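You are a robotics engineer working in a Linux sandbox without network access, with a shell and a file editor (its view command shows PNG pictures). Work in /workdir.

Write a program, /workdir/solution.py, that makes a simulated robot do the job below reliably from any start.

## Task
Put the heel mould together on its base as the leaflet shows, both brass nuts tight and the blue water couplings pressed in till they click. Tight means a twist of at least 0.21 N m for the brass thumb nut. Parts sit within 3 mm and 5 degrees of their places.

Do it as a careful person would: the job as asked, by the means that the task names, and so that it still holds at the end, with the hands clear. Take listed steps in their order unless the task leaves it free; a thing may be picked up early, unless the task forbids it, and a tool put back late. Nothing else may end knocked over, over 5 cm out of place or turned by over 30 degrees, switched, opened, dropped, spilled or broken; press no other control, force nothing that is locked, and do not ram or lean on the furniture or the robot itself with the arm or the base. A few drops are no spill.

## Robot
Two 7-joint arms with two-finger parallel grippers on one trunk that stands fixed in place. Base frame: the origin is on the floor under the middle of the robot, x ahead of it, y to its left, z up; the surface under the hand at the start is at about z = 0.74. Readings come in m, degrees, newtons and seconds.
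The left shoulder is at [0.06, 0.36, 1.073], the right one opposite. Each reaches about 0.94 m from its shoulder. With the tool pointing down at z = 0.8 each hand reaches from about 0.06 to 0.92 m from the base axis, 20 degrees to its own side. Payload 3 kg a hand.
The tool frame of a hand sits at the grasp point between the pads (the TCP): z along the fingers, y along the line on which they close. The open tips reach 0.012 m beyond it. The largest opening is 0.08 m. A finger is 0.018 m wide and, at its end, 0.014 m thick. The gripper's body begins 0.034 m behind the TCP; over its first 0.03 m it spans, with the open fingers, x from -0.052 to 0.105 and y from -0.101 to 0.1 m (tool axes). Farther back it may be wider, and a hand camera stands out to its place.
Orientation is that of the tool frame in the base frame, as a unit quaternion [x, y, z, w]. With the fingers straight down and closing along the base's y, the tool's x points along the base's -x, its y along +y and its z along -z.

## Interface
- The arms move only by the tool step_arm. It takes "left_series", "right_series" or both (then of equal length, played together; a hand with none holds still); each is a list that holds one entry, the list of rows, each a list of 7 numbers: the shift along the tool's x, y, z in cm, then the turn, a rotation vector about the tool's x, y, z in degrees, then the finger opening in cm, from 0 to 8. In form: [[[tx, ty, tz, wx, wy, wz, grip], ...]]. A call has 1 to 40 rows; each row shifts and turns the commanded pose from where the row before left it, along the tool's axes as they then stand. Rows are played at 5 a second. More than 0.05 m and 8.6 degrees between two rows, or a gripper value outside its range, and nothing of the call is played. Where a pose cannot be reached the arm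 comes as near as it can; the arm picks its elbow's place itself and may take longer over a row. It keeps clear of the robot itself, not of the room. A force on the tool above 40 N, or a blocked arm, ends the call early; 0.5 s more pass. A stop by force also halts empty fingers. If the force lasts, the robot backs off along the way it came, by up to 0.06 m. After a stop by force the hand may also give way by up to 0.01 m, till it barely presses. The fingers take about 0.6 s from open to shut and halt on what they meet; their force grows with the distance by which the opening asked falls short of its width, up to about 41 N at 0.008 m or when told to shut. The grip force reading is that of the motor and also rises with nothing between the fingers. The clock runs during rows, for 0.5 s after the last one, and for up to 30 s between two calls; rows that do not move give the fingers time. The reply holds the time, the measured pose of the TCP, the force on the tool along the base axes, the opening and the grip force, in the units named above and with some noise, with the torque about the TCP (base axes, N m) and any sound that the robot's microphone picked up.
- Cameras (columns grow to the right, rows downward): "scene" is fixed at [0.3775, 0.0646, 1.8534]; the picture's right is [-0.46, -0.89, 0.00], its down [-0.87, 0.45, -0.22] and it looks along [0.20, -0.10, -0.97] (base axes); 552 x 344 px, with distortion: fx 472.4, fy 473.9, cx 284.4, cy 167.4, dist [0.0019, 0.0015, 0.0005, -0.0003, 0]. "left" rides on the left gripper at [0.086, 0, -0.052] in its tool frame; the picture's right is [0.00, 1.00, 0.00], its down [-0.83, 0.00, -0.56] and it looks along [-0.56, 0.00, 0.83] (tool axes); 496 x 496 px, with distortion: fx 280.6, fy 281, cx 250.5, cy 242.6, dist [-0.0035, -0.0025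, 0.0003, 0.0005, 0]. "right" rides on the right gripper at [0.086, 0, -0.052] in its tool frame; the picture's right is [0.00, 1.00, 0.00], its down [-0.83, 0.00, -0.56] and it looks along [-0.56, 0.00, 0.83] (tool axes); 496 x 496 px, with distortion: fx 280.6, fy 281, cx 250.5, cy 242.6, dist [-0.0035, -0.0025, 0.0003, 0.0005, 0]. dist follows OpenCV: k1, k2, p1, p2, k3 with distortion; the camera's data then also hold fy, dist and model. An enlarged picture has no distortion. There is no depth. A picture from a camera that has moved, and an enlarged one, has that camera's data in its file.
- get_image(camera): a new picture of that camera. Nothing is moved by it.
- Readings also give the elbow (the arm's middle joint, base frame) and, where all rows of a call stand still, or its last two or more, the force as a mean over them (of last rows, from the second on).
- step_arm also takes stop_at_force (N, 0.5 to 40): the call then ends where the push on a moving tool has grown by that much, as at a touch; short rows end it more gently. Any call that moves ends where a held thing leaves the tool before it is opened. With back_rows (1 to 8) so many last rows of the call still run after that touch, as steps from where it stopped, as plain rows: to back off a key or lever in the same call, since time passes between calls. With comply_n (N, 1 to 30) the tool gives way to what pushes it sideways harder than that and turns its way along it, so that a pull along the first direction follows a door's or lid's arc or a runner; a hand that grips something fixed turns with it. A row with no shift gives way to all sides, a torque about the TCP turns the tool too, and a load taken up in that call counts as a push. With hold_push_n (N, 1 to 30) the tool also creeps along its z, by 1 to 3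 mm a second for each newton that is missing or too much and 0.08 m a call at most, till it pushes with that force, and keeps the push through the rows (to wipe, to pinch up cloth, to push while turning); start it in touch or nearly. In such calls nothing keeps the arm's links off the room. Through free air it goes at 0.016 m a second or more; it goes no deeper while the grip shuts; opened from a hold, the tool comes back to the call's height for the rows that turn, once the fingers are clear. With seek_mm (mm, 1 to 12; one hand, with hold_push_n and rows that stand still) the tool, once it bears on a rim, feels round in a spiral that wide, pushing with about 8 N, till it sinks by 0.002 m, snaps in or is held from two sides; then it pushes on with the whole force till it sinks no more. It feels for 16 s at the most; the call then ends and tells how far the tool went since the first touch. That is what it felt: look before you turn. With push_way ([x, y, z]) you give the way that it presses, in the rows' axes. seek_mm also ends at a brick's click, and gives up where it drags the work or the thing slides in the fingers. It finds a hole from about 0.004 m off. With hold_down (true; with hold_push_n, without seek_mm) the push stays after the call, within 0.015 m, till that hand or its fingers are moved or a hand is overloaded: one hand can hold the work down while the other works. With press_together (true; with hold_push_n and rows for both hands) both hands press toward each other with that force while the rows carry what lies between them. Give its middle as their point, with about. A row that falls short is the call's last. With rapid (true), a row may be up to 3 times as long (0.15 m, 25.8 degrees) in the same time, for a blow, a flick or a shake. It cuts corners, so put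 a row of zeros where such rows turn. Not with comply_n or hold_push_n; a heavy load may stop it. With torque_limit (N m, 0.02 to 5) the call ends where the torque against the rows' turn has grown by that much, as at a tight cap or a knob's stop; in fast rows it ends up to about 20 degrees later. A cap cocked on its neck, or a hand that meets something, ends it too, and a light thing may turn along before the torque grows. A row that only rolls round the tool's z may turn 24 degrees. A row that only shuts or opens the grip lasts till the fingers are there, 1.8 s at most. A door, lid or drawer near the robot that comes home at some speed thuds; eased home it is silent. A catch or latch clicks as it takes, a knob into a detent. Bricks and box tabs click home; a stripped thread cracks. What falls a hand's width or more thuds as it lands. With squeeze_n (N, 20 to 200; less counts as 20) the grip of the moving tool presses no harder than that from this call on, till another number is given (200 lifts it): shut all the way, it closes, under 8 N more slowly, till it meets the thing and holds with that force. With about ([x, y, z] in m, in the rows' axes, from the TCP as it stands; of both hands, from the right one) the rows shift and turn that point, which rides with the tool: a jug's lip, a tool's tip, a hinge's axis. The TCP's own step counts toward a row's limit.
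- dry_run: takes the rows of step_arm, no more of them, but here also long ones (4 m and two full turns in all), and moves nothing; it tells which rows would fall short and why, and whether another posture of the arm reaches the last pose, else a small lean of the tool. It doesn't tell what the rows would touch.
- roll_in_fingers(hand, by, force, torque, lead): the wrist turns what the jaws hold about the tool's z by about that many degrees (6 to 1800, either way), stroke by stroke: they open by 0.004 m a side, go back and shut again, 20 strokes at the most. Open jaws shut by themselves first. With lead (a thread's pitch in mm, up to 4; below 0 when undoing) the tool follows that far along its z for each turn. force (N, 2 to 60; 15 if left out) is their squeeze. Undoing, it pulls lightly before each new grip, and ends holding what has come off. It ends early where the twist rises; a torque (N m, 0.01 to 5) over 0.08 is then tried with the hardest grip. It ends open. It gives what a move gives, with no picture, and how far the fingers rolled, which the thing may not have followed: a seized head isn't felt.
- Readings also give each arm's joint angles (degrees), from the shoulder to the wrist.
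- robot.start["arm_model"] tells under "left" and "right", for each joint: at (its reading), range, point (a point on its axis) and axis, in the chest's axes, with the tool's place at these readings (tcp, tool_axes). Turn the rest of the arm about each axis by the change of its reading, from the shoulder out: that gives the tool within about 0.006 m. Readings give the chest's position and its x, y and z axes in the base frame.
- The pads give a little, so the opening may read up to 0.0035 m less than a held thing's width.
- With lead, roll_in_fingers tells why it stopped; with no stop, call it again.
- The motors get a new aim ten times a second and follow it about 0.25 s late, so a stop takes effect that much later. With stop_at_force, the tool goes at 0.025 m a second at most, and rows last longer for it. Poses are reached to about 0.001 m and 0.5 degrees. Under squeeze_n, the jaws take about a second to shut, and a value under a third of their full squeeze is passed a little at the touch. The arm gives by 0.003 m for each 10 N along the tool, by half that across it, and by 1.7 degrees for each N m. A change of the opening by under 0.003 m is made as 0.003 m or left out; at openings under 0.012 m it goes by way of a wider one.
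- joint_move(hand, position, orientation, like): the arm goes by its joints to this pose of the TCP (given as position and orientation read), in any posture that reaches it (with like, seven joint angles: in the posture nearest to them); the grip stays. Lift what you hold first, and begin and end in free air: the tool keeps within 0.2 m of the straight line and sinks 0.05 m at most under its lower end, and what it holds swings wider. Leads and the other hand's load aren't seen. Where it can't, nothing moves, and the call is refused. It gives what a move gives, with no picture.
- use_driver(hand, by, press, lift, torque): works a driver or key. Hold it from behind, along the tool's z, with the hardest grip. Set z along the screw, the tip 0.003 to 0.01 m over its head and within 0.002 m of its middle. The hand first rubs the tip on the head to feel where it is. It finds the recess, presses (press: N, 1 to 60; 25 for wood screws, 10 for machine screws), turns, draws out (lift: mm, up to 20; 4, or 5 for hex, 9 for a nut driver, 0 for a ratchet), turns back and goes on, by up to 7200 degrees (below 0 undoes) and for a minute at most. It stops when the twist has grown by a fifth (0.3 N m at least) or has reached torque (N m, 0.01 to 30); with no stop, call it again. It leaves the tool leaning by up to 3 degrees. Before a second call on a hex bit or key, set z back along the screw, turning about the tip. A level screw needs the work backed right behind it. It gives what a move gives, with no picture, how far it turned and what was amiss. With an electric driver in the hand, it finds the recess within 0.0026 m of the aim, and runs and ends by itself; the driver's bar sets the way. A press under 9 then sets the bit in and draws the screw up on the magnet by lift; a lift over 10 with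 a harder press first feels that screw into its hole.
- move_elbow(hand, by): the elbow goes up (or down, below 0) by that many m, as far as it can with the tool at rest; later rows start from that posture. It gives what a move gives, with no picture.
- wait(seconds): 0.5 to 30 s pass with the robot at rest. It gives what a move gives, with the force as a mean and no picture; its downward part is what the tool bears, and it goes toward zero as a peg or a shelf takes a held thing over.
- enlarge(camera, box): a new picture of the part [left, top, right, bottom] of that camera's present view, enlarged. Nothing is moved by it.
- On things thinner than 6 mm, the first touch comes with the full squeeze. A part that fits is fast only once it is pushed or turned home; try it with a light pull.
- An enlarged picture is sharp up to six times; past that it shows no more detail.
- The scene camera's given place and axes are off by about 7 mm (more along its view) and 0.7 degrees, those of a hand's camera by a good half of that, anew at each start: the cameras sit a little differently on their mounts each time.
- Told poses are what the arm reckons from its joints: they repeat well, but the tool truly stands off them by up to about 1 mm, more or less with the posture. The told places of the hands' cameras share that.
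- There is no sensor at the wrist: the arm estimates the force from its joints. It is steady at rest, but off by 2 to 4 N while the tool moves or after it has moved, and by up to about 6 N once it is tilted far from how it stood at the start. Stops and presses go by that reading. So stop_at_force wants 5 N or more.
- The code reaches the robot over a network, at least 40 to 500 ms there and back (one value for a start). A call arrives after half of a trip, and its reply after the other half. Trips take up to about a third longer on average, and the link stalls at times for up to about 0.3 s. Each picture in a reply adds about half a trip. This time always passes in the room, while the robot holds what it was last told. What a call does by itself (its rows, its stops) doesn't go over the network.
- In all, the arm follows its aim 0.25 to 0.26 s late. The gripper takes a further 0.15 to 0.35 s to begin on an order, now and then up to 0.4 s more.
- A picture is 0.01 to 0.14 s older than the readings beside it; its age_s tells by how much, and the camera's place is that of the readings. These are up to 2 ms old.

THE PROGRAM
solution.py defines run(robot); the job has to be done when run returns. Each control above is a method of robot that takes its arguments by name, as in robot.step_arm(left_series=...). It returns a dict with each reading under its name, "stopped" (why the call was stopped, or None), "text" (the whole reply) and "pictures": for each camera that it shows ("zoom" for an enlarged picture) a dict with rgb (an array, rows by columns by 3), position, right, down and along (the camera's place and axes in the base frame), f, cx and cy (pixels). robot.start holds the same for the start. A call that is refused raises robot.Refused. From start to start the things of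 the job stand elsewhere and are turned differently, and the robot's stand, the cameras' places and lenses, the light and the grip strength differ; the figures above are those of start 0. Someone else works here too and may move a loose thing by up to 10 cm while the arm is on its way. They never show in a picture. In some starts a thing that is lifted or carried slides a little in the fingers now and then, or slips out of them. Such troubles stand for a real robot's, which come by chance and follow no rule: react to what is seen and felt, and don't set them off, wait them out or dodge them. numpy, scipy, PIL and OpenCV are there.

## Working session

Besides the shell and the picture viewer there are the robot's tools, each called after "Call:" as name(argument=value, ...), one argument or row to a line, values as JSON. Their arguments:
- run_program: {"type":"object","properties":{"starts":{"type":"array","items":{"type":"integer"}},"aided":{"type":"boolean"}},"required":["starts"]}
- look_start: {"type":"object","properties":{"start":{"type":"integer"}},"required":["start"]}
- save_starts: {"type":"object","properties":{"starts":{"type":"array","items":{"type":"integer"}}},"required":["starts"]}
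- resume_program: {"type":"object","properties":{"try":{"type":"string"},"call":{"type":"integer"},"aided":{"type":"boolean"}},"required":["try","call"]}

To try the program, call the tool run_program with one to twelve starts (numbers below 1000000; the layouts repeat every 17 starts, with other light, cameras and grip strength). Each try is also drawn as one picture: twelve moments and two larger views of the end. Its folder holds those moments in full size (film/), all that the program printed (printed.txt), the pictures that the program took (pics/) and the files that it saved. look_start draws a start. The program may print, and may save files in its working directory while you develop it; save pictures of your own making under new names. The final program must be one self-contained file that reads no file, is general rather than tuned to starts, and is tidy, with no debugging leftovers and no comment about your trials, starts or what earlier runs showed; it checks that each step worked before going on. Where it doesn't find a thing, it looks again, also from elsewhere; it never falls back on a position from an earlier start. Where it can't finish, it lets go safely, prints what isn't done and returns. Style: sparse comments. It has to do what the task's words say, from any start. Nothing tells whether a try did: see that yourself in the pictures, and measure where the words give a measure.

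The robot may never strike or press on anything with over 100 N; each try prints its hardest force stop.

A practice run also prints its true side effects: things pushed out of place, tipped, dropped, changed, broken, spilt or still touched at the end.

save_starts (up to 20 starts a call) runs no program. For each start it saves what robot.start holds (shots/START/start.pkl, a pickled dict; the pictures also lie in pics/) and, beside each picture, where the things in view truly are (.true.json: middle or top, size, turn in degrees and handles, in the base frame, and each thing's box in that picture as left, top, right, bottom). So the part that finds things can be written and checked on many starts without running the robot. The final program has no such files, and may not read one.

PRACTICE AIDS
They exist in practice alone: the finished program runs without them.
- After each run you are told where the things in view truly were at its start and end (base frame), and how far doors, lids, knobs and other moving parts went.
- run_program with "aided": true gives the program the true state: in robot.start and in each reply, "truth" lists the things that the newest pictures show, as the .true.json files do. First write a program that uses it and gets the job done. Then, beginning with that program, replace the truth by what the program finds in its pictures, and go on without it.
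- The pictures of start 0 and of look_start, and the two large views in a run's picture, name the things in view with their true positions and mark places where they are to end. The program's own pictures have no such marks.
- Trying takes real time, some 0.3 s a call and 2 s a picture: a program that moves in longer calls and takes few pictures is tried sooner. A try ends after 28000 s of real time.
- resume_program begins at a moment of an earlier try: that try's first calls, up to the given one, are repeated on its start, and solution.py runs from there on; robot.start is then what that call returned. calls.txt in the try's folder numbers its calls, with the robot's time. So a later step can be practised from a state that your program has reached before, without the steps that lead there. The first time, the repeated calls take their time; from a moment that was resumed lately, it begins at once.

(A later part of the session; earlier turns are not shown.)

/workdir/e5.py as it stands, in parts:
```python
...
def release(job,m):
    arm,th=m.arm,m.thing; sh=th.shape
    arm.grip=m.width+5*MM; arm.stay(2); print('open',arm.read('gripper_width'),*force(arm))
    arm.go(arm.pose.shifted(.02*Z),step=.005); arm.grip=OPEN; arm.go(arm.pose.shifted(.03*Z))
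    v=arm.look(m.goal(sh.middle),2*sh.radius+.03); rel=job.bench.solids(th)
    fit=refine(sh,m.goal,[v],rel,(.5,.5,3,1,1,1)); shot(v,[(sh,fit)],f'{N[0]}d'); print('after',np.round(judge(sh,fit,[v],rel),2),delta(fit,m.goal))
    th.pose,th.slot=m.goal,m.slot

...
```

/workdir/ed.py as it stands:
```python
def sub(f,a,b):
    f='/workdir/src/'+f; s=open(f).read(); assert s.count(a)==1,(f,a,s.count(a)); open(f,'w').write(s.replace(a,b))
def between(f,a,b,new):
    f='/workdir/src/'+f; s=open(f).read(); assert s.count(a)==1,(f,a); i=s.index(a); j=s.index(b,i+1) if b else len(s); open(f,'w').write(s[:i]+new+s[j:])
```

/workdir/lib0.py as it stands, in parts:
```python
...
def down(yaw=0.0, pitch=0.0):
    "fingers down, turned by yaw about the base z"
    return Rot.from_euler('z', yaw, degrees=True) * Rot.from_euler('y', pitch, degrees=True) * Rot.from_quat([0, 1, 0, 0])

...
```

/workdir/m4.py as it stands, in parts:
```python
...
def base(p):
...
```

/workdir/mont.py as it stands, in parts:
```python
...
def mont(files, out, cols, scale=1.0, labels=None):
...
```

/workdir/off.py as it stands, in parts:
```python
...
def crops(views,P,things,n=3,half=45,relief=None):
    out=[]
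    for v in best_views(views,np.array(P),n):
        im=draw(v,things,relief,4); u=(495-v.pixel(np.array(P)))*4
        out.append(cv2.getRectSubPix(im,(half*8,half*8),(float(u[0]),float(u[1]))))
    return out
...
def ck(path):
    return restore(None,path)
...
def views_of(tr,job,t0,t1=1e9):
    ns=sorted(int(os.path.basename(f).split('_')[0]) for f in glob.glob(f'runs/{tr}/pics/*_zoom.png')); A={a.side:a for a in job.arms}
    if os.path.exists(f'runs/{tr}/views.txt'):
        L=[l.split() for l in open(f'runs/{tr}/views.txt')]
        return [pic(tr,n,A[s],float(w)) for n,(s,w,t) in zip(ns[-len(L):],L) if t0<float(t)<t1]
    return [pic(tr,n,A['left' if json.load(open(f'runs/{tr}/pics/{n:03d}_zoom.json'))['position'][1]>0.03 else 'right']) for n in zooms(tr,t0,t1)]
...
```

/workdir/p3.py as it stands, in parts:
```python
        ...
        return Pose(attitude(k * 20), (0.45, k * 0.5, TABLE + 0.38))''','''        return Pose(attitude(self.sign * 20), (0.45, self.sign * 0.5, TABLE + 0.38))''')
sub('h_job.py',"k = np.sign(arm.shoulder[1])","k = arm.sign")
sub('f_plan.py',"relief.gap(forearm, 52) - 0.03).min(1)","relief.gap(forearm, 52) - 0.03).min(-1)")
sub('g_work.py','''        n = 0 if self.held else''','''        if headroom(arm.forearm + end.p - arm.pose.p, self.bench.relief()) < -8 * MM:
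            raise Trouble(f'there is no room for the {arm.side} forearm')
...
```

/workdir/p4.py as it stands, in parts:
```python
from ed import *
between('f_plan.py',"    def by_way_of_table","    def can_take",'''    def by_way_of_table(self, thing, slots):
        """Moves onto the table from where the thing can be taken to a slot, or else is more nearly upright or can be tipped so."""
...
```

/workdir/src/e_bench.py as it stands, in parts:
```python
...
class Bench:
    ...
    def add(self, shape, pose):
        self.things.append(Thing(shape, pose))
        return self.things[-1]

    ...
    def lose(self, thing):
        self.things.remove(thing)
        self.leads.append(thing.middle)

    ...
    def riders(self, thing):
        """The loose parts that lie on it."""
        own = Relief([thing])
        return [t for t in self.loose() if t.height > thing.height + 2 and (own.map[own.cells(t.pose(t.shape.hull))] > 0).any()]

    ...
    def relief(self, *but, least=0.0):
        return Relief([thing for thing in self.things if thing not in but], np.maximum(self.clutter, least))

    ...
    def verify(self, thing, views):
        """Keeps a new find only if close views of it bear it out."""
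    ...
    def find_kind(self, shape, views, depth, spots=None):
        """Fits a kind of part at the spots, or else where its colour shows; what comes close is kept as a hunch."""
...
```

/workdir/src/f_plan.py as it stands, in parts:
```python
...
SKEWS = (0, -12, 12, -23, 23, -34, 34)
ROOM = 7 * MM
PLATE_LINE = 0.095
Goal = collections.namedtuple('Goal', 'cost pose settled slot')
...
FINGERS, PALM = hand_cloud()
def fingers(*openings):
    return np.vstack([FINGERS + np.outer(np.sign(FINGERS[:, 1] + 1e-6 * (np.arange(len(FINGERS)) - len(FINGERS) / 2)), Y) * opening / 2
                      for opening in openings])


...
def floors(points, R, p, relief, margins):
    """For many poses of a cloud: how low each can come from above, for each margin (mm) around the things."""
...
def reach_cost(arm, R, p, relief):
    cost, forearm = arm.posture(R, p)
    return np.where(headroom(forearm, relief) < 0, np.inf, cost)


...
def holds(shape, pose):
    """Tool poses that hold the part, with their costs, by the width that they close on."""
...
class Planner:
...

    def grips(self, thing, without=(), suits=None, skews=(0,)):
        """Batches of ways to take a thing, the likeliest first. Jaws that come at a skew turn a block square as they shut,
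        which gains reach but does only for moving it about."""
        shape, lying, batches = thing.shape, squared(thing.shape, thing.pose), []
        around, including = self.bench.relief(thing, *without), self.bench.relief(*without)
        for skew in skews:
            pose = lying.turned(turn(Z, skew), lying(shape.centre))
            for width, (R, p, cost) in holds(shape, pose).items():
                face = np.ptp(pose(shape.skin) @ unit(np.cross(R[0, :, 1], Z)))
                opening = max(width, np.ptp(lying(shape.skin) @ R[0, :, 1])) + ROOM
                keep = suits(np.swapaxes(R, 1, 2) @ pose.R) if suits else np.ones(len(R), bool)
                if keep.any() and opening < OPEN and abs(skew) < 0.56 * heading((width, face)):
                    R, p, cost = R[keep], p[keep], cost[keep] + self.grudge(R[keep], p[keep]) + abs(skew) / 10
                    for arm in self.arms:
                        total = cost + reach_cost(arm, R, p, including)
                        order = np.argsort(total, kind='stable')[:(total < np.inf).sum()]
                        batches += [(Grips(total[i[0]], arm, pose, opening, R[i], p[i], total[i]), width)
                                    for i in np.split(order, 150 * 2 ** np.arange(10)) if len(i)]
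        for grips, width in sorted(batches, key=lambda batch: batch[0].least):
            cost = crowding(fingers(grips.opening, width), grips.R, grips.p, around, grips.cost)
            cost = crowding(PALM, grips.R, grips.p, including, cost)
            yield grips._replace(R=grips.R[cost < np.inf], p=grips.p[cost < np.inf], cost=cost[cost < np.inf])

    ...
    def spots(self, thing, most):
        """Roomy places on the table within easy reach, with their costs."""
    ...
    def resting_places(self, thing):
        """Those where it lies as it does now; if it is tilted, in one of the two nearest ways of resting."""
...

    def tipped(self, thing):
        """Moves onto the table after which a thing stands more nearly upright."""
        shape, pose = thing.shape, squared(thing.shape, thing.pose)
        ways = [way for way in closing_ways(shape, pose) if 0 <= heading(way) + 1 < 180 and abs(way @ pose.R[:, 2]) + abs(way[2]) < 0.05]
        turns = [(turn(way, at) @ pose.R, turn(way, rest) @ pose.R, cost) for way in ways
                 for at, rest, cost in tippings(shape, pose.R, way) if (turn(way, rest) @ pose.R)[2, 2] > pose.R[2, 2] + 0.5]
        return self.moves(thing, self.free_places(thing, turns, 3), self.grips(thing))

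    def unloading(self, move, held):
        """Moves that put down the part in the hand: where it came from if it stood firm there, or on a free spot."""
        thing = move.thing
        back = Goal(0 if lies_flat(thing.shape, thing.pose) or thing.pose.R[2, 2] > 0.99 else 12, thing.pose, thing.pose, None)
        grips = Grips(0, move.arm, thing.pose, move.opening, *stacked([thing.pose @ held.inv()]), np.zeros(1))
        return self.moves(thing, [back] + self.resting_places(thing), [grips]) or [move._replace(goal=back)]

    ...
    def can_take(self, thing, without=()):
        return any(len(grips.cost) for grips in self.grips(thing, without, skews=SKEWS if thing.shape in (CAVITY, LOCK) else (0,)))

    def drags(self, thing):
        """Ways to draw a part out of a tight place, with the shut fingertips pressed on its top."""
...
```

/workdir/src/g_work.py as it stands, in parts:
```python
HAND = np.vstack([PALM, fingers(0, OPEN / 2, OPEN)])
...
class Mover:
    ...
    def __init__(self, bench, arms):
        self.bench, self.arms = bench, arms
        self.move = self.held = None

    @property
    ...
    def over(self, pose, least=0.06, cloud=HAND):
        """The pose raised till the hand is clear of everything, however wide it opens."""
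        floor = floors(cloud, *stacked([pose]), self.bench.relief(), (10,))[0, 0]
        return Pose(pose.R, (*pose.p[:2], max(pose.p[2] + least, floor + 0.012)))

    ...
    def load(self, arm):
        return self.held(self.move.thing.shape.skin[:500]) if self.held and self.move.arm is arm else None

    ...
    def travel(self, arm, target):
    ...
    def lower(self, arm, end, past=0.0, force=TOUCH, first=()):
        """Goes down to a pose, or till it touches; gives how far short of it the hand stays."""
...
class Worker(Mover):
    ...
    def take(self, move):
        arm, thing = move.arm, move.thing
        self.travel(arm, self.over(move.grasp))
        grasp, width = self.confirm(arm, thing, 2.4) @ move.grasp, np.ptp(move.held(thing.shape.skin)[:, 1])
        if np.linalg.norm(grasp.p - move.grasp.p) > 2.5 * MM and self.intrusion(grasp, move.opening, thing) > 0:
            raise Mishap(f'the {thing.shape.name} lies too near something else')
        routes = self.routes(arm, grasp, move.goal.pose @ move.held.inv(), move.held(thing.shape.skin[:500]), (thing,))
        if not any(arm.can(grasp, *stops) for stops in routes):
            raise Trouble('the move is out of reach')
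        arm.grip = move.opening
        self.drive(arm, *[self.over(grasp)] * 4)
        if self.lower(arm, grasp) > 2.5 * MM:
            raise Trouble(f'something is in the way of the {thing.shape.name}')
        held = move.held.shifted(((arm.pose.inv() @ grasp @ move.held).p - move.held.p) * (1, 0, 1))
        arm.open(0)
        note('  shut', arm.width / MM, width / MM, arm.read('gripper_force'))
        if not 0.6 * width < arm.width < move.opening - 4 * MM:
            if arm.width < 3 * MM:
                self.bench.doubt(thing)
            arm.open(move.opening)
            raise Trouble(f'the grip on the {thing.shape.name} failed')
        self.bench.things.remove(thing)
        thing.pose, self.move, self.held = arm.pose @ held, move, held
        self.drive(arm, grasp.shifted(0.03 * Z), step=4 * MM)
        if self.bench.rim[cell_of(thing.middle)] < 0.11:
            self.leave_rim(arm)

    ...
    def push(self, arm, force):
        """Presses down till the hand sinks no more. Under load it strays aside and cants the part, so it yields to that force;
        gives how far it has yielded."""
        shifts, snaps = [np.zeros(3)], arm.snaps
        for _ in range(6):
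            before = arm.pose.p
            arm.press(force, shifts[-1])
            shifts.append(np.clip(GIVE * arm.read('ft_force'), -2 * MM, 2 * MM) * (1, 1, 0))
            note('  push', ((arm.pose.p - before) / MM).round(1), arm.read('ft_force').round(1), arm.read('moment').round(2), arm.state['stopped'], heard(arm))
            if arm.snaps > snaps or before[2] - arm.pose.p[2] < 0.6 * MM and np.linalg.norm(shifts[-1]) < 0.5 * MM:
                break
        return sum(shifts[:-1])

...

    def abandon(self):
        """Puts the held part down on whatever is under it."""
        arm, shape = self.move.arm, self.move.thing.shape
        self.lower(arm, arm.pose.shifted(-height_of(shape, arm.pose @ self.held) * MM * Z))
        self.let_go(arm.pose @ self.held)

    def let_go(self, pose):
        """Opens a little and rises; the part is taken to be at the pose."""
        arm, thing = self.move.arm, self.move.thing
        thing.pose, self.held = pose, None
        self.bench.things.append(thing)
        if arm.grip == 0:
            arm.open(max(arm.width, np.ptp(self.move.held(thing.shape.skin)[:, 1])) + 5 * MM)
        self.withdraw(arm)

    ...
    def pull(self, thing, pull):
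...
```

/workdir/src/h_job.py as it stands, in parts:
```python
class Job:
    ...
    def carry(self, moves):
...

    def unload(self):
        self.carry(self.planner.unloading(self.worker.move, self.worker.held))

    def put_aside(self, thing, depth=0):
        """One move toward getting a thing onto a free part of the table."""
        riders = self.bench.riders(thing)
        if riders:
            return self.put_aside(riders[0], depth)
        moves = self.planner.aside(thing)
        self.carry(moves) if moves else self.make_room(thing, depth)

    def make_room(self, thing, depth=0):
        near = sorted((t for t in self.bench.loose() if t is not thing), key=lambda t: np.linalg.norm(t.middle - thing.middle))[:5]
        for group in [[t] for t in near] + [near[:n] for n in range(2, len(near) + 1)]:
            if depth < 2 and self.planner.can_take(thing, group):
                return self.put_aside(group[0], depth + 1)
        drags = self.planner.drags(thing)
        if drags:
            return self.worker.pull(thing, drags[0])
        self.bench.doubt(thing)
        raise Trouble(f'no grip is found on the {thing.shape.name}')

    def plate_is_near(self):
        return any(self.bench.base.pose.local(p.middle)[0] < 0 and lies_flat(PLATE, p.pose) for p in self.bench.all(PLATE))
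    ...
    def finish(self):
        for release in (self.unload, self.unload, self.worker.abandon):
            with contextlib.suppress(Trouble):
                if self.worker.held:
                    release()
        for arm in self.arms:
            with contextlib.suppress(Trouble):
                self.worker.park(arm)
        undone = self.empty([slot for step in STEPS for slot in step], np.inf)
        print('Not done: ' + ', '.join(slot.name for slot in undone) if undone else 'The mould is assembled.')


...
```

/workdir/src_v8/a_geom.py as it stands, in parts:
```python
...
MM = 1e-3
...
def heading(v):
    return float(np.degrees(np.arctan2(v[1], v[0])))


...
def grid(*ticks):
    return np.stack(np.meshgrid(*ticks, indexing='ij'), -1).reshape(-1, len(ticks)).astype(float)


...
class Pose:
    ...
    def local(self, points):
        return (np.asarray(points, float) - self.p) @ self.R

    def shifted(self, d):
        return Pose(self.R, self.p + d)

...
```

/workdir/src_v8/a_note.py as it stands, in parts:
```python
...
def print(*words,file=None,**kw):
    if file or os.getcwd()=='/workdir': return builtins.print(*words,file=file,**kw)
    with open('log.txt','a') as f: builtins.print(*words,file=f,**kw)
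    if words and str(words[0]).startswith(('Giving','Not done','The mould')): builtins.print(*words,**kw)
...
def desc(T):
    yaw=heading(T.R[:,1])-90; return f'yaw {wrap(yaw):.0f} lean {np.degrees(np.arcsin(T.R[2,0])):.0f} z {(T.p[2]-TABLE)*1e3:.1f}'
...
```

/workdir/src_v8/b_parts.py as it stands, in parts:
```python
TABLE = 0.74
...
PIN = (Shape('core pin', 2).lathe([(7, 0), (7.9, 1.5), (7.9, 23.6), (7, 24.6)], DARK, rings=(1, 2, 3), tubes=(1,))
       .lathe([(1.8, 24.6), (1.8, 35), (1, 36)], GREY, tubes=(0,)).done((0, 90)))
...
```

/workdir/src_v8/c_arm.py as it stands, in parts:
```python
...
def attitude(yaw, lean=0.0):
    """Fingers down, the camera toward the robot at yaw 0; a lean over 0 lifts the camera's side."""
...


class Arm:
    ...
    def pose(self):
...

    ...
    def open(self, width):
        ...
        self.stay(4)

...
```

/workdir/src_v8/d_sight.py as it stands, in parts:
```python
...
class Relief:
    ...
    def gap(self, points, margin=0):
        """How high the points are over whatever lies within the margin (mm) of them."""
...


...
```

```bash
cd /workdir && cp -r src src_v9 && cat > /tmp/e.py <<'EOF'
from ed import *
sub('f_plan.py',"[back] + self.resting_places(thing), [grips]) or [move._replace(goal=back)]","[back] + self.resting_places(thing), [grips])")
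between('g_work.py',"    def abandon(self):","    def let_go(self, pose):",'''    def abandon(self, spot):
        """Puts the held part down as it comes, with the fingers straight down."""
        arm, thing = self.move.arm, self.move.thing
        R, cloud = attitude(heading(spot - arm.shoulder[:2])), np.vstack([HAND, self.load(arm)])
        target = Pose(R, (*(spot - (R @ self.held(thing.shape.middle))[:2]), TABLE))
        self.travel(arm, self.over(target, 0, cloud).shifted(0.02 * Z))
        self.lower(arm, target.shifted(-(cloud @ R[2]).min() * Z), 3 * MM)
        self.let_go(arm.pose @ self.held)
        self.bench.lose(thing)

''')
sub('g_work.py',"        self.move = self.held = None\n","        self.move, self.held, self.unloads = None, None, 0\n")
sub('g_work.py',"        thing.pose, self.move, self.held = arm.pose @ held, move, held\n","        thing.pose, self.move, self.held, self.unloads = arm.pose @ held, move, held, 0\n")
between('h_job.py',"    def unload(self):","    def put_aside(",'''    def unload(self):
        worker = self.worker
        worker.unloads += 1
        moves = self.planner.unloading(worker.move, worker.held) if worker.unloads < 4 else []
        self.carry(moves) if moves else worker.abandon(self.planner.spots(worker.move.thing, worker.unloads)[-1][0])

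''')
sub('h_job.py','''        for release in (self.unload, self.unload, self.worker.abandon):
            with contextlib.suppress(Trouble):
                if self.worker.held:
                    release()
''','''        for _ in range(6):
            with contextlib.suppress(Trouble):
                if self.worker.held:
                    self.unload()
''')
EOF
PYTHONPATH=. python3 /tmp/e.py; cat src/a_note.py; grep -n "def heading" -A4 src/a_geom.py; cat ed.py; ls runs/043_start87/ck_* | sort -t_ -k3 -n | awk 'NR>30 && NR<50' | tr '\n' ' '; W=200 ./lg.sh 043_start87 | grep -n -B14 -m1 "finds no way"
```

```text
import pickle, time
import builtins, os
def print(*words,file=None,**kw):
    if file or os.getcwd()=='/workdir': return builtins.print(*words,file=file,**kw)
    with open('log.txt','a') as f: builtins.print(*words,file=f,**kw)
    if words and str(words[0]).startswith(('Giving','Not done','The mould')): builtins.print(*words,**kw)
def note(*words):
    print(*[np.round(w, 2) if isinstance(w, (float, np.floating)) else w for w in words])
CAP=[5000]; CALLS=[0]; SHOTS=[0]; T0=time.time()
def note_view(arm):
    with open('views.txt','a') as f: print(arm.side,arm.width,arm.state['clock'],file=f)
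def note_arm(arm):
    arm.posture(*stacked([arm.pose]))
    with open('arm.txt','a') as f: builtins.print(arm.side,*arm.pose.p.round(3),*rotvec(arm.pose.R).round(3),*np.round(np.ravel(arm.dbg),3),*arm.read('joint angles'),*arm.read('elbow'),file=f)
def desc(T):
    yaw=heading(T.R[:,1])-90; return f'yaw {wrap(yaw):.0f} lean {np.degrees(np.arcsin(T.R[2,0])):.0f} z {(T.p[2]-TABLE)*1e3:.1f}'
def rgb_of(view): return np.clip(np.exp(view.log/View.LOG)-14,0,255)
def shot(view,things,name):
    im=cv2.resize((255*(rgb_of(view)/255.)**0.75).astype(np.uint8),None,fx=2,fy=2)
    for sh,T in things:
        for s in sights(sh,T,[view],Relief.BARE):
            P=T(s.points); t=s.tangents@T.R.T*sh.pitch*MM*.3
            for a,b in zip(view.pixel(P-t),view.pixel(P+t)):
                cv2.line(im,tuple((((a+.5)*2-.5)*16).astype(int).tolist()),tuple((((b+.5)*2-.5)*16).astype(int).tolist()),(255,0,0),1,cv2.LINE_AA,4)
    SHOTS[0]+=1; cv2.imwrite(f's{SHOTS[0]:03d}_{name}.jpg',im[::-1,::-1,::-1]); print(f'  s{SHOTS[0]:03d}',end='')
def checkpoint(job):
    SLOTS=[s for step in STEPS for s in step]; W=job.bench; st=job.arms[0].state
    name=f"ck_{st['clock']:.1f}.pkl"
    pickle.dump(dict(things=[(t.shape.name,t.pose.R,t.pose.p,SLOTS.index(t.slot) if t.slot else None,{k:v for k,v in t.__dict__.items() if k not in ('shape','pose','slot')}) for t in W.things],
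        clutter=(W.clutter[::2,::2]/MM).round().astype(np.uint8),top=np.packbits(W.top),leads=W.leads,
        arms=[(a.mount.R,a.mount.p,a.lens.R,a.lens.p,a.grip,a.aim.R,a.aim.p,a.cast) for a in job.arms],
        state={k:v for k,v in st.items() if k!='pictures'},pictures={k:{q:(w if q!='rgb' else w.shape) for q,w in v.items()} for k,v in st['pictures'].items()}),open(name,'wb'))
    print('CK',name,'real',round(time.time()-T0))
    if st['clock']>CAP[0]: raise SystemExit('dev time cap')
def restore(robot,path):
    c=pickle.load(open('/workdir/runs/'+path,'rb')); SLOTS=[s for step in STEPS for s in step]
    SH={s.name:s for s in (BASE,PLATE,CAVITY,PIN,LOCK,SEAT,PILLAR,NUT,SPRUE,COUPLING,RACK,LEAFLET)}
    class R: pass
    r=R(); r.start=dict(c['state'],pictures={k:dict(v,rgb=np.zeros(v['rgb'],np.uint8)) for k,v in c['pictures'].items()}); job=Job(r); W=job.bench
    for a,(mR,mp,lR,lp,g,aR,ap,*cast) in zip(job.arms,c['arms']): a.cast=cast[0] if cast else (0,0); a.robot,a.mount,a.lens,a.grip,a.aim=robot,Pose(mR,mp),Pose(lR,lp),g,Pose(aR,ap)
    for n,Rm,p,s,more in c['things']:
        t=W.add(SH[n],Pose(Rm,p)); t.slot=SLOTS[s] if s is not None else None; t.__dict__.update(more)
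    W.base=W.things[0]; W.leads=c['leads']; W.top=np.unpackbits(c['top'])[:W.top.size].reshape(W.top.shape)
    W.clutter=cv2.resize(c['clutter'].astype(np.float32)*MM,Relief.SIZE[::-1],interpolation=cv2.INTER_NEAREST)
    return job
def heard(arm): return ' | '.join(l for l in arm.state['text'].split('\n') if not l.startswith(('left_', 'right_', 'chest', 'clock', 'stopped', 'left ', 'right ', 'stops so')))
35:def heading(v):
36-    return float(np.degrees(np.arctan2(v[1], v[0])))
37-
38-
39-def level(degrees):
def sub(f,a,b):
    f='/workdir/src/'+f; s=open(f).read(); assert s.count(a)==1,(f,a,s.count(a)); open(f,'w').write(s.replace(a,b))
def between(f,a,b,new):
    f='/workdir/src/'+f; s=open(f).read(); assert s.count(a)==1,(f,a); i=s.index(a); j=s.index(b,i+1) if b else len(s); open(f,'w').write(s[:i]+new+s[j:])
runs/043_start87/ck_1833.2.pkl runs/043_start87/ck_1862.2.pkl runs/043_start87/ck_1895.5.pkl runs/043_start87/ck_1935.9.pkl runs/043_start87/ck_1979.0.pkl runs/043_start87/ck_2000.8.pkl runs/043_start87/ck_2029.1.pkl runs/043_start87/ck_2145.9.pkl runs/043_start87/ck_2193.4.pkl runs/043_start87/ck_2226.1.pkl runs/043_start87/ck_2232.0.pkl 480- lower [0.5 0.9 0.4] [1.2 -1.7 -1.3] None 
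481- shut 24.2 32.69 29.2
482- s100 in hand 0.54 3 [-3.8 0.9 5.3] [-0. -25.9 -0. ]
483-Retrying: the water coupling has slid too far in the fingers
484-CK ck_2226.1.pkl real 2558
485-== water coupling [0.681 0.25 0.747] to [0.679 0.232 0.747] left 17.74 yaw 145 lean 46 z 16.4 > yaw 145 lean 46 z 15.2 clock 2226.1
486- short left hand would fall short: row 10 (row 10: joint 2, 5 at its end (1 is at the shoulder); short by 0.026 m and 1.0 degrees; another posture of the arm reaches the last pose)
487- short left hand would fall short: row 11 (row 11: joint 2, 5 at its end (1 is at the shoulder); short by 0.026 m and 1.0 degrees; another posture of the arm reaches the last pose)
488- short left hand would fall short: row 9, 10, 11 (row 9: joint 2, 5 at its end (1 is at the shoulder); short by 0.011 m and 11.0 degrees; another posture of the arm reaches the last pose)
489- short left hand would fall short: row 10, 11, 12 (row 10: joint 2, 5 at its end (1 is at the shoulder); short by 0.01 m and 11.0 degrees; another posture of the arm reaches the last pose)
490- short left hand would fall short: row 10 (row 10: joint 2, 5 at its end (1 is at the shoulder); short by 0.023 m and 1.0 degrees; another posture of the arm reaches the last pose)
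491- short left hand would fall short: row 11 (row 11: joint 2, 5 at its end (1 is at the shoulder); short by 0.023 m and 1.0 degrees; another posture of the arm reaches the last pose)
492- short left hand would fall short: row 9, 10, 11 (row 9: joint 2, 5 at its end (1 is at the shoulder); short by 0.013 m and 8.0 degrees; another posture of the arm reaches the last pose)
493- short left hand would fall short: row 10, 11, 12 (row 10: joint 2, 5 at its end (1 is at the shoulder); short by 0.012 m and 8.0 degrees; another posture of the arm reaches the last pose)
494:Retrying: the left hand finds no way
```

```bash
cd /workdir && sed -i 's/\.min() \* Z), 3 \* MM)/.min() * Z), 1.5 * MM)/' src/g_work.py && W=170 ./lg.sh 043_start89 | sed -n '/INJECT/,$p' | head -60; cat src/b_parts.py | sed -n 1,117p
```

```text
INJECT Retry core pin [0.684 0.088 0.836] 0.0 382.0
Retrying: the core pin slipped out
CK ck_382.0.pkl real 514
 no core pin [0.6226 0.1008 0.758 ] 0 0.31 0.37 -2.54 0.28 0
found core pin [0.6856 0.0895 0.7656] 92 0.51 0.98 3.47 0.0 1
 no core pin [0.6246 0.1156 0.748 ] 90 0.28 0.6 -1.69 0.33 1
 elbow left 27.92
 elbow now 16.82 [0.4 0.4 -0.4]
 verify core pin [0.684 0.09 0.765] 0.73 0.97 6.1 1.55 8.05
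CK ck_419.4.pkl real 552
Retrying: no grip is found on the core pin
CK ck_419.4.pkl real 556
 no core pin [0.631 0.1073 0.7705] 88 0.39 0.91 1.4 0.3 0
found core pin [0.688 0.0797 0.7661] 85 0.56 0.98 3.95 0.0 1
 no core pin [0.6087 0.0766 0.7914] 88 0.45 0.44 -1.48 0.08 1
 verify core pin [0.684 0.089 0.765] 0.8 0.96 6.71 10.44 177.27
CK ck_456.3.pkl real 589
Retrying: no grip is found on the core pin
CK ck_456.3.pkl real 593
 no core pin [0.6242 0.1038 0.748 ] 89 0.38 0.66 -0.24 0.13 1
 no core pin [0.6216 0.1132 0.7479] 89 0.36 0.64 -0.52 0.15 1
 socket core pin [0.684 0.088 0.746] None None 0 0 -9
 no core pin [0.6306 0.1032 0.758 ] 0 0.39 0.53 -0.53 0.56 0
 no core pin [0.5439 0.0766 0.7924] 89 0.45 0.88 1.37 0.1 1
 no core pin [0.5626 0.0804 0.8025] 90 0.45 0.78 0.89 0.1 1
 no core pin [0.5498 0.08 0.7908] 91 0.43 0.77 0.64 0.09 1
 no core pin [0.512 0.052 0.748] 89 0.0 0.5 -0.5 0.27 1
 no core pin [0.674 0.0806 0.7789] 103 0.52 0.99 2.91 0.0 2
 no core pin [0.6992 0.0839 0.7774] 90 0.46 0.99 2.75 0.0 2
 no core pin [0.668 0.0424 0.7704] 127 0.41 1.0 1.33 0.0 2
 no core pin [0.6207 0.1362 0.758 ] 0 0.31 0.59 -1.1 0.25 0
 no core pin [0.5708 0.0934 0.7999] 89 0.54 0.81 2.08 0.25 1
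 no core pin [0.5708 0.0934 0.7999] 89 0.54 0.81 2.08 0.25 1
 no core pin [0.6222 0.1116 0.746 ] 89 0.43 0.79 1.09 0.29 1
 no core pin [0.516 0.047 0.7706] 89 0.0 0.5 -1.0 0.24 1
 no core pin [0.586 0.1073 0.7948] 0 0.41 0.4 -1.72 0.24 1
 no core pin [0.6814 0.0955 0.7879] 24 0.43 0.96 2.39 0.0 2
 no core pin [0.7007 0.1023 0.7856] 72 0.43 0.98 2.11 0.0 2
 no core pin [0.6661 0.1359 0.7784] 90 0.4 0.98 1.93 0.21 2
 no core pin [0.6661 0.1359 0.7784] 90 0.39 0.98 1.87 0.21 2
 no core pin [0.6974 0.1385 0.7907] 123 0.44 0.97 1.74 0.0 2
 no core pin [0.6681 0.1768 0.827 ] 89 0.48 0.79 1.23 0.0 2
 no core pin [0.6681 0.1768 0.827 ] 90 0.47 0.79 1.22 0.0 2
 no core pin [0.626 0.1248 0.748 ] 90 0.36 0.74 0.06 0.29 2
 no core pin [0.7606 -0.3262 0.758 ] 0 0.31 0.42 -2.08 0.1 0
 no core pin [0.7523 -0.3011 0.7778] 90 0.44 0.61 -0.37 0.04 1
 no core pin [0.7734 -0.359 0.748 ] 90 0.32 0.62 -1.16 0.05 1
 no core pin [0.7606 -0.3262 0.758 ] 0 0.31 0.42 -2.08 0.05 1
 no core pin [0.6827 0.007 0.7976] 31 0.45 0.99 2.32 0.0 2
hunch core pin [0.571 0.093 0.8 ] 0.26
 no core pin [0.6175 0.1104 0.7903] 90 0.6 0.98 4.6 0.38 0
found core pin [0.6372 0.1151 0.7715] 90 0.55 0.97 3.55 0.0 1
 verify core pin [0.641 0.118 0.771] 0.41 0.91 2.58 5.23 0.41
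 elbow left 21.79
 elbow now 17.95 [-0.6 0.4 -0.4]
 elbow left 20.67
 elbow now 12.78 [0.4 -0.3 0.6]
 review thumb nut [0.58 0.57]
 no core pin [0.8496 -0.4726 0.758 ] 0 0.27 0.78 -0.18 0.29 0
 no core pin [0.8503 -0.394 0.758 ] 0 0.27 0.73 -0.56 0.26 0


TABLE = 0.74
HOLE_Y, PORT_Y, BUSH_Y, STUD_Y = 32.4, 64, 96, 128
PLATE_Z = 83.6
SIDES = (turn(Y, 90), turn(Y, -90), turn(X, 90), turn(X, -90))


def make_base():
    s = Shape('base', 4).box((-45, -150, 0), (45, 150, 20), DARK).frame(45, 150, 20).box((-28, -3, 20), (28, 3, 32.4), DARK)
    for k in (-1, 1):
        s.box((k * 27.4, -82, 20), (k * 35.4, 82, 32.4), DARK).box((-28, k * 76, 20), (28, k * 82, 32.4), DARK)
        for x, z in ((27.4, 20), (28.9, 32.4), (33.9, 32.4)):
            s.line((k * x, -72, z), (k * x, 72, z))
        s.ring(8.25, 20, (0, k * HOLE_Y)).bore([(8.25, 6), (8.25, 20.5)], (0, k * HOLE_Y))
        s.lathe([(12, 20), (12, 32.5)], BRASS, (0, k * BUSH_Y), (1,), (0,)).ring(8.05, 32.5, (0, k * BUSH_Y))
        s.bore([(7.2, 6), (7.2, 31.2), (8.2, 32.8)], (0, k * BUSH_Y))
        s.lathe([(9, 20), (9, PLATE_Z)], GREY, (0, k * STUD_Y), (1,), (0,))
        s.lathe([(4, PLATE_Z), (4, 110), (3, 111.6)], GREY, (0, k * STUD_Y), (2,), (0,))
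        s.ring(4.9, 21.2, (-33, k * 138)).ring(4.9, 21.2, (33, k * 138))
    return s.done(period=180)


def make_plate():
    s = Shape('cover plate', 4).box((-26, -143, 0), (26, 143, 12)).frame(26, 143, 12).frame(26, 143, 0)
    s.pieces = [corners((-26, y, 0), (26, y + 26, 12)) * MM for y in range(-143, 143, 26)]
    for k in (-1, 1):
        for y, r in ((HOLE_Y, 5.75), (BUSH_Y, 7.3), (STUD_Y, 4.7)):
            s.ring(r, 12, (0, k * y)).bore([(r, -1), (r, 13)], (0, k * y))
        s.lathe([(8.8, 12), (8.8, 16)], BLUE, (0, k * PORT_Y), (0, 1)).ring(4.8, 16, (0, k * PORT_Y))
        s.bore([(4.05, -1), (4.05, 15), (4.9, 16.3)], (0, k * PORT_Y))
    return s.done(period=180)


def make_cavity():
    """The open face is toward +x."""
    s = Shape('cavity block').box((-14.5, -27, 0), (14.5, 27, 52)).posts(14.5, 27, 0, 52)
    s.bore([(8.5, -1), (8.5, 10), (5, 11), (6, 20), (21.5, 46), (21.5, 53)], (14.5, 0))
    for z, r, depth in ((0, 8.5, 10), (52, 21.5, 46)):
        s.line((-14.5, -27, z), (-14.5, 27, z)).ring(r, z, (14.5, 0), (90, 270))
        for k in (-1, 1):
            s.line((-14.5, k * 27, z), (14.5, k * 27, z)).line((14.5, k * 27, z), (14.5, k * r, z))
            s.line((14.5, k * r, z), (14.5, k * r, depth))
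    return s.done((0, 180, *SIDES), 360)


def make_leaflet():
    """The foot edge lies along y; the sheet leans back toward +x."""
    s, up = Shape('leaflet', 8), turn(Y, -58) @ X
    s.line((0, -210, 2), (0, 210, 2)).coat(np.array([up * t + Y * y for t, y in grid((4, 12), range(-205, 206, 10))]), Z, GREY)
    for k in (-1, 1):
        s.line(k * 210 * Y, k * 210 * Y + 150 * up)
    for t in range(0, 310, 3):
        s.boxes.append((np.array([t * up[0], -211, 0]) * MM, np.array([(t + 3) * up[0] + 1, 211, (t + 3) * up[2]]) * MM))
    s.pieces = [corners(*box) for box in s.boxes] + [corners((0.16, -0.211, 0), (0.2, 0.211, 0.26))]
    s.hull, s.middle, s.radius, s.boxes = np.vstack(s.pieces), np.zeros(3), 0.25, []
    return s


BASE, PLATE, CAVITY, LEAFLET = make_base(), make_plate(), make_cavity(), make_leaflet()
RACK = (Shape('rack', 4).box((-22, -82, 0), (22, 82, 26), WOOD).frame(22, 82, 26).frame(22, 82, 0)
        .bore([(7.6, 4), (7.6, 27)], (0, -60)).bore([(7.6, 4), (7.6, 27)], (0, 60)).bore([(6, 4), (6, 27)]).done(period=180))
PIN = (Shape('core pin', 2).lathe([(7, 0), (7.9, 1.5), (7.9, 23.6), (7, 24.6)], DARK, rings=(1, 2, 3), tubes=(1,))
       .lathe([(1.8, 24.6), (1.8, 35), (1, 36)], GREY, tubes=(0,)).done((0, 90)))
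LOCK = (Shape('locking block').box((-7, -27, 4), (7, 27, 41.5), BRASS).frame(7, 27, 4).frame(7, 27, 41.5).posts(7, 27, 4, 41.5)
        .box((-5, -25, 0), (5, 25, 4), BRASS).frame(5, 25, 0).box((-6.5, -26.5, 41.5), (6.5, 26.5, 42), BRASS).frame(6.5, 26.5, 42)
        .done((0, 180, SIDES[0], SIDES[2]), 180))
SEAT = (Shape('seat core').lathe([(19, 0), (21, 2), (21, 5.4)], DARK, rings=(0,))
        .lathe([(24, 5.4), (24, 15.5), (23.1, 16.5)], DARK, rings=(0, 1, 2), tubes=(0,))
        .ring(7.5, 16.5).ring(6.5, 0).bore([(6.5, -1), (6.5, 15.5), (7.7, 16.8)]).done((0, 180, 90)))
PILLAR = Shape('guide pillar').lathe([(5, 0), (7, 3), (7, 93), (5, 96)], GREY, rings=(0, 3), tubes=(1,)).done((90, 0))
NUT = (Shape('thumb nut', 2).lathe([(8.8, 0), (8.8, 7.8)], BRASS, rings=(0,), tubes=(0,))
       .lathe([(15.2, 7.8), (15.2, 17.8), (14, 19)], BRASS, rings=(0, 1, 2), tubes=(0,))
       .ring(5.1, 19).ring(5.1, 0).bore([(5.1, -1), (5.1, 20)]).done((0, 180, 90, 50.5)))
SPRUE = (Shape('sprue bush', 2).lathe([(4, 0), (5.15, 2), (5.15, 20.2)], COPPER, rings=(0,), tubes=(1,))
         .lathe([(11, 20.2), (11, 32.2), (10, 33.4)], COPPER, rings=(0, 1, 2), tubes=(0,))
         .ring(2.9, 33.4).bore([(2.9, 25), (2.9, 34)]).done((0, 180, 90, 72)))
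COUPLING = (Shape('water coupling', 2).lathe([(2.9, 0), (3.85, 1.4), (3.85, 11)], BRASS, rings=(0, 2), tubes=(1,))
            .lathe([(8.5, 11), (8.5, 27.1), (6.8, 29)], BLUE, rings=(0, 1, 2), tubes=(0,))
            .lathe([(4.4, 29), (4.4, 33.5), (3.4, 35)], BRASS, rings=(0, 2), tubes=(0,)).done((90, 0, 180)))


def hand_pieces(opening):
    """Convex pieces of the gripper in its own frame: four of the fingers, then body, sensor box, camera and wrist."""
    w, pieces = opening / MM / 2, []
    for k in (-1, 1):
        knuckle = corners((-9.3, k * (w + 6), -6), (9.3, k * (w + 14.5), -5))
        pieces.append(np.vstack([knuckle, corners((-8.8, k * w, -5.5), (8.8, k * (w + 13), 12))]))
        pieces.append(np.vstack([knuckle, corners((-10.5, k * (w + 11), -35), (10.5, k * (w + 26.5), -24))]))
    pieces += [corners((-22, -104, -100), (22, 104, -32.5)), corners((-54, -19.5, -85), (-20, 19.5, -42.5)),
               corners((-13, -13, -27), (13, 13, -1)) @ turn(Y, -34.2).T + (86, 0, -52),
               np.vstack([corners((80, -7, -77), (84, 7, -64)), corners((20, -7, -102), (24, 7, -89))]),
               corners((-35, -112, -140), (35, 112, -100)),
               np.vstack([circle(52, z, (0, 0), 12) for z in (-102, -260)])]
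    return [piece * MM for piece in pieces]


class Slot:
    """A part's place on its host. entry: the height over it from which the part is guided;
    aside: how far outward it comes down; shorts: the heights over it at which it may be let go;
    tight: the height below which it has to be pressed or screwed."""

    def __init__(self, shape, host, y, z, entry, yaw=0, aside=0, shorts=(0,), tight=0):
        self.shape, self.host, self.entry, self.shorts, self.tight = shape, host, entry * MM, shorts, tight * MM
        self.local, self.aside = Pose(turn(Z, np.sign(y) * yaw), (0, y * MM, z * MM)), np.sign(y) * aside * MM * Y
        self.name = shape.name if y == 0 else f'{shape.name} at {y:+.0f} mm'


def pair(shape, host, y, *sizes, **more):
    return [Slot(shape, host, k * y, *sizes, **more) for k in (1, -1)]


STEPS = [pair(PIN, BASE, HOLE_Y, 6, 14, shorts=(0, 3, 6)),
         pair(CAVITY, BASE, HOLE_Y - 14.5, 20, 22, 90), pair(CAVITY, BASE, HOLE_Y + 14.5, 20, 52, -90, 2),
         pair(LOCK, BASE, 68.8, 20, 52, 90, 2), pair(SEAT, BASE, HOLE_Y, 66.6, 5.4),
         pair(PILLAR, BASE, BUSH_Y, 6, 26.5), [Slot(PLATE, BASE, 0, PLATE_Z, 28)], pair(NUT, PLATE, STUD_Y, 12, 16, tight=11.5),
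         pair(SPRUE, PLATE, HOLE_Y, -8.2, 20.2, shorts=(0, 4, 8), tight=16.5), pair(COUPLING, PLATE, PORT_Y, 5, 11, shorts=(0, 4), tight=8)]
```

```bash
cd /workdir && cat > t33.py <<'EOF'
from off import *
def show(job,t):
    B=job.bench; base=B.base.pose
    print(t.shape.name,(base.local(t.middle)/MM).round(1),(base.R.T@t.pose.R[:,2]).round(2),round(t.height,1))
for tr,c in (('043_start89','419.4'),):
    pass
job=ck('043_start89/ck_382.0.pkl'); B=job.bench
V=views_of('043_start89',job,382,419.5); print(len(V))
B.find_kind(PIN,V[:2],1,[np.array((.684,.09))])
for t in B.riders(B.base):
    B.verify(t,V[-3:]); show(job,t)
    print(job.planner.can_take(t))
    for room in (7,5,4,3):
        ROOM=room*MM; G=[g for g in job.planner.grips(t) if len(g.cost)]
        print(room,sum(len(g.cost) for g in G),min([g.cost.min() for g in G],default=None))
    ROOM=7*MM
    mont(crops(V,t.middle,[(t.shape,t.pose)],3,60),3,'v/a.png')
    pickle.dump((t.pose.R,t.pose.p),open('v/pin89.pkl','wb'))
EOF
cat mont.py; python3 t33.py
```

```text
import sys
from PIL import Image, ImageDraw
def mont(files, out, cols, scale=1.0, labels=None):
    ims=[Image.open(f).convert('RGB') if isinstance(f,str) else Image.fromarray(f) for f in files]
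    ims=[i.resize((int(i.width*scale),int(i.height*scale)),Image.LANCZOS) for i in ims]
    w=max(i.width for i in ims);h=max(i.height for i in ims)
    rows=(len(ims)+cols-1)//cols
    M=Image.new('RGB',(w*cols,h*rows))
    d=ImageDraw.Draw(M)
    for k,i in enumerate(ims):
        M.paste(i,((k%cols)*w,(k//cols)*h))
        d.text(((k%cols)*w+3,(k//cols)*h+3),labels[k] if labels else (files[k][-28:] if isinstance(files[k],str) else str(k)),fill=(255,255,0))
    M.save(out)
if __name__=='__main__':
    mont(sys.argv[4:],sys.argv[1],int(sys.argv[2]),float(sys.argv[3]))
7
found core pin [0.6899 0.0803 0.766 ] 88 0.57 0.98 3.81 0.0 1
  verify core pin [0.684 0.089 0.766] 0.73 0.99 5.39 10.71 169.04
core pin [-0.3 33.4 26.1] [-0.23  0.95 -0.22] 17.1
False
7 0 None
5 0 None
4 0 None
3 0 NoneTraceback (most recent call last):
  File "/workdir/t33.py", line 17, in <module>
    mont(crops(V,t.middle,[(t.shape,t.pose)],3,60),3,'v/a.png')
    ~~~~^^^^^^^^^^^^^^^^^^^^^^^^^^^^^^^^^^^^^^^^^^^^^^^^^^^^^^^
  File "/workdir/mont.py", line 7, in mont
    rows=(len(ims)+cols-1)//cols
          ~~~~~~~~^~~~~
TypeError: unsupported operand type(s) for +: 'int' and 'str'
```

```bash
cd /workdir && sed -i "s/,3,60),3,'v\/a.png')/,3,45),'v\/a.png',3)/" t33.py && python3 t33.py | tail -1
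```

```text
3 0 None
```

View /workdir/v/a.png

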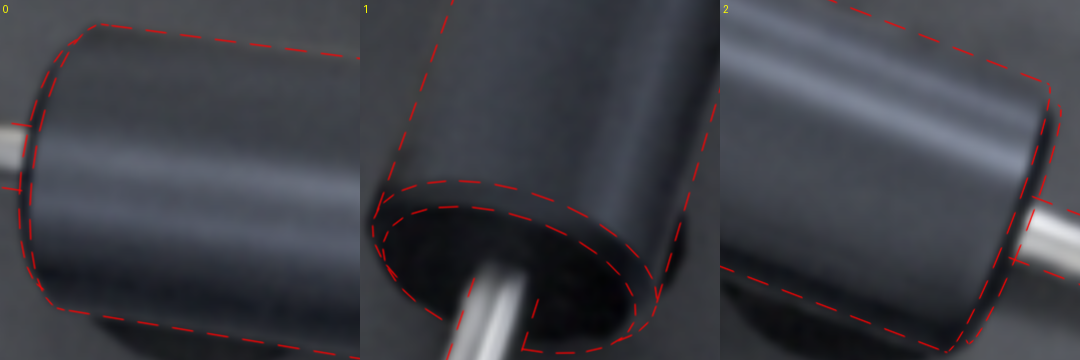

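```bash
cd /workdir && cat > t33.py <<'EOF'
from off import *
job=ck('043_start89/ck_382.0.pkl'); B=job.bench; base=B.base.pose
t=B.add(PIN,Pose(*pickle.load(open('v/pin89.pkl','rb'))))
around,inc=B.relief(t),B.relief()
for width,(R,p,cost) in holds(PIN,t.pose).items():
    for room in (7,4):
        op=width+room*MM
        rc=np.min([reach_cost(a,R,p,inc) for a in job.arms],0)
        f=floors(fingers(op,width),R,p,around,(1,))[:,0]-p[:,2]; g=floors(PALM,R,p,inc,(1,))[:,0]-p[:,2]
        ok=rc<np.inf
        print(round(width/MM),room,len(R),ok.sum(),'fingers',(f[ok].min()/MM).round(1) if ok.any() else None,'palm',(g[ok].min()/MM).round(1) if ok.any() else None, 'both',(np.maximum(f,g)[ok].min()/MM).round(1) if ok.any() else None)
        if ok.any():
            i=np.flatnonzero(ok)[np.maximum(f,g)[ok].argmin()]; print('   ',desc(Pose(R[i],p[i])),(base.local(p[i])/MM).round(1),(base.R.T@R[i][:,1]).round(2))
print(B.clutter.max(), [(x.shape.name,(base.local(x.middle)/MM).round()) for x in B.things if np.linalg.norm(x.middle-t.middle)<.17])
pts=base(grid(range(-40,41,4),range(0,84,6),[0])*MM); H=-inc.gap(pts)/MM; print(H.reshape(21,-1).round().astype(int).T)
EOF
python3 t33.py; grep -n "class Relief" -A50 src/*.py | cut -d- -f3- | head -70
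```

```text
16 7 12886 12273 fingers -0.1 palm -34.3 both 1.2
    yaw -73 lean 19 z 38.9 [ 0.1 20.9 38.9] [0.93 0.28 0.25]
16 4 12886 12273 fingers -5.9 palm -34.3 both -5.9
    yaw 104 lean 0 z 37.9 [ 0.2 31.5 37.9] [-0.97 -0.23  0.  ]
36 7 7296 4855 fingers 5.0 palm -34.2 both 5.0
    yaw 29 lean 8 z 40.5 [-3.2 30.8 40.5] [-0.48  0.88  0.  ]
36 4 7296 4855 fingers 4.5 palm -34.2 both 4.5
    yaw 29 lean 8 z 40.5 [-3.2 30.8 40.5] [-0.48  0.88  0.  ]
34 7 4864 3443 fingers 2.3 palm -33.5 both 2.3
    yaw -136 lean 30 z 40.1 [-0.1 31.6 40.1] [ 0.69 -0.73  0.  ]
34 4 4864 3443 fingers 1.3 palm -33.5 both 1.3
    yaw -136 lean 40 z 39.8 [-0.4 31.2 39.8] [ 0.69 -0.73  0.  ]
30 7 4864 3823 fingers 4.5 palm -34.0 both 4.5
    yaw 149 lean 8 z 40.5 [ 3.8 28.5 40.5] [-0.52 -0.85  0.  ]
30 4 4864 3823 fingers 3.4 palm -34.0 both 3.4
    yaw -31 lean 25 z 37.3 [-2.3 32.2 37.3] [0.52 0.85 0.  ]
24 7 4864 4006 fingers -0.4 palm -34.2 both 0.7
    yaw 134 lean 30 z 40.1 [-0.3 29.7 40.1] [-0.73 -0.69  0.  ]
24 4 4864 4006 fingers -1.7 palm -34.2 both -1.0
    yaw 134 lean -35 z 40.0 [ 0.1 29.4 40. ] [-0.73 -0.69  0.  ]
20 7 4864 4854 fingers 1.0 palm -34.0 both 1.0
    yaw -61 lean 30 z 40.1 [ 1.6 27.1 40.1] [0.88 0.48 0.  ]
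20 4 4864 4854 fingers -1.3 palm -34.0 both -1.0
    yaw -61 lean -35 z 40.0 [-0.1 30.2 40. ] [0.88 0.48 0.  ]
0.085 [('base', array([ 0.,  0., 56.])), ('cavity block', array([-136.,   11.,   27.])), ('locking block', array([-78.,  60.,  21.])), ('core pin', array([ -0., -32.,  24.])), ('core pin', array([-0., 33., 26.]))]
[[20 20 32 32 32 32 32 32 32 32 32 32 32 32 32 32 32 32 32 32 20]
 [20 20 32 32 20 20 20 20 20 20 20 20 20 20 20 20 20 32 32 32 20]
 [20 20 32 32 20 20 20 20 20 20 20 20 20 20 20 20 20 32 32 32 20]
 [20 20 32 32 20 20 20 20 20 38 38 38 38 20 20 20 20 32 32 32 20]
 [20 20 32 32 20 20 20 20 20 38 38 38 38 20 20 20 20 32 32 32 20]
 [20 20 32 32 20 20 20 20 38 38 38 38 38 20 20 20 20 32 32 32 20]
 [20 20 32 32 20 20 20 20 38 38 38 38 20 20 20 20 20 32 32 32 20]
 [20 20 32 32 20 20 20 20 20 26 26 38 20 20 20 20 20 32 32 32 20]
 [20 20 32 32 20 20 20 20 20 26 20 20 20 20 20 20 20 32 32 32 20]
 [20 20 32 32 20 20 20 20 20 20 20 20 20 20 20 20 20 32 32 32 20]
 [20 20 32 32 20 20 20 20 20 20 20 20 20 20 20 20 20 32 32 32 20]
 [20 20 32 32 20 20 20 20 20 20 20 20 20 20 20 20 20 32 32 32 20]
 [20 20 32 32 20 20 20 20 20 20 20 20 20 20 20 20 20 32 32 32 20]
 [20 20 32 32 32 32 32 32 32 32 32 32 32 32 32 32 32 32 32 32 20]]
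src/d_sight.py:7:class Relief:
    """A map of the heights of things, in cells of a millimetre."""
    LOW, SIZE = (0.1, -0.75), (1050, 1500)

    def __init__(self, things=(), clutter=None):
        self.map = np.zeros(self.SIZE, np.float32)
        pieces = [thing.pose(piece) for thing in things for piece in thing.shape.pieces]
        for piece in sorted(pieces, key=lambda p: p[:, 2].max()):
            cells = ((piece[:, :2] - self.LOW) / MM * 8)[:, ::-1].astype(np.int32)
            cv2.fillConvexPoly(self.map, cv2.convexHull(cells), float(piece[:, 2].max() - TABLE), shift=3)
        if clutter is not None:
            self.map = np.maximum(self.map, clutter)
        self.maps = {0: self.map}

    def cells(self, points):
        return tuple(np.clip((points[..., i] - (self.LOW[i] - MM / 2)) / MM, 0, self.SIZE[i] - 1).astype(np.int32) for i in (0, 1))

    def grown(self, margin):
        if margin not in self.maps:
            self.maps[margin] = cv2.dilate(self.map, disc(margin) if margin < 8 else np.ones((2 * margin + 1,) * 2, np.uint8))
        return self.maps[margin]

    def gap(self, points, margin=0):
        """How high the points are over whatever lies within the margin (mm) of them."""
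        return points[..., 2] - TABLE - self.grown(margin)[self.cells(points)]


Relief.BARE = Relief()


def disc(r):
    return (np.hypot(*np.mgrid[-r:r + 1, -r:r + 1]) <= r + 0.3).astype(np.uint8)


def shades(rgb):
    """Brightness, redness and blueness, as logarithms."""
    r, g, b = cv2.split(np.log(rgb.astype(np.float32) + 6))
    return g, r - g, b - g


def colour_cast(rgb):
    """How a camera tints its pictures, judged by the mat."""
    _, warm, cold = shades(rgb)
    mat = (warm < -0.12) & (cold > 0.05)
    return (np.median(warm[mat]) + 0.29, np.median(cold[mat]) - 0.21) if mat.mean() > 0.02 else (0.0, 0.0)


def materials(rgb, cast):
    """For each pixel, how well its colour suits each kind of stuff."""
    g, warm, cold = shades(rgb)
    warm, cold = warm - cast[0], cold - cast[1]
```

```bash
cd /workdir && cat > /tmp/e.py <<'EOF'
from ed import *
sub('f_plan.py',"suits=None, skews=(0,)):","suits=None, skews=(0,), room=7 * MM):")
sub('f_plan.py',"@ R[0, :, 1])) + ROOM","@ R[0, :, 1])) + room")
sub('f_plan.py',"ROOM = 7 * MM\n","")
sub('f_plan.py',"    def tipped(self, thing):",'''    def aside_snugly(self, thing):
        """The same with jaws that are hardly wider than the thing."""
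        return self.moves(thing, self.resting_places(thing), self.grips(thing, room=4 * MM))

    def tipped(self, thing):''')
sub('g_work.py',"< move.opening - 4 * MM:","< move.opening - 3 * MM:")
sub('h_job.py',"""            return self.worker.pull(thing, drags[0])
""","""            return self.worker.pull(thing, drags[0])
        moves = self.planner.aside_snugly(thing)
        if moves:
            return self.carry(moves)
""")
EOF
PYTHONPATH=. python3 /tmp/e.py; grep -n ROOM src/*.py sim*.py; W=170 ./lg.sh 043_start91 | grep -n -A16 "INJECT.*nut" | head -50
```

```text
501:INJECT Retry thumb nut [0.686 0.133 0.918] 0.0 3014.3
502-Retrying: the thumb nut slipped out
503-CK ck_3014.3.pkl real 4296
504- elbow left 23.4
505- elbow now 2.97 [-1. -0.1 -0. ]
506- no thumb nut [0.7489 -0.4183 0.7496] 0 0.23 0.36 -5.1 0.01 0
507- no thumb nut [0.6246 -0.4631 0.7495] 0 0.16 0.43 -5.6 0.09 0
508- no thumb nut [0.7462 -0.3817 0.7494] 0 0.29 0.16 -5.85 0.06 0
509- no thumb nut [0.6229 -0.406 0.7496] 0 0.14 0.27 -7.62 0.08 0
510-found thumb nut [0.6538 0.1053 0.7709] 1 0.68 0.98 6.23 0.01 1
511- verify thumb nut [0.654 0.106 0.771] 0.77 0.97 8.62 0.42 0.77
512-CK ck_3081.8.pkl real 4341
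513-Retrying: no grip is found on the thumb nut
514-CK ck_3081.8.pkl real 4343
515-found thumb nut [0.6539 0.1055 0.7702] 1 0.64 0.99 6.59 0.08 1
516-found thumb nut [0.6536 0.1054 0.7705] 1 0.64 0.98 6.59 0.08 1
517- verify thumb nut [0.654 0.106 0.77 ] 0.76 0.96 8.39 0.28 1.06
```

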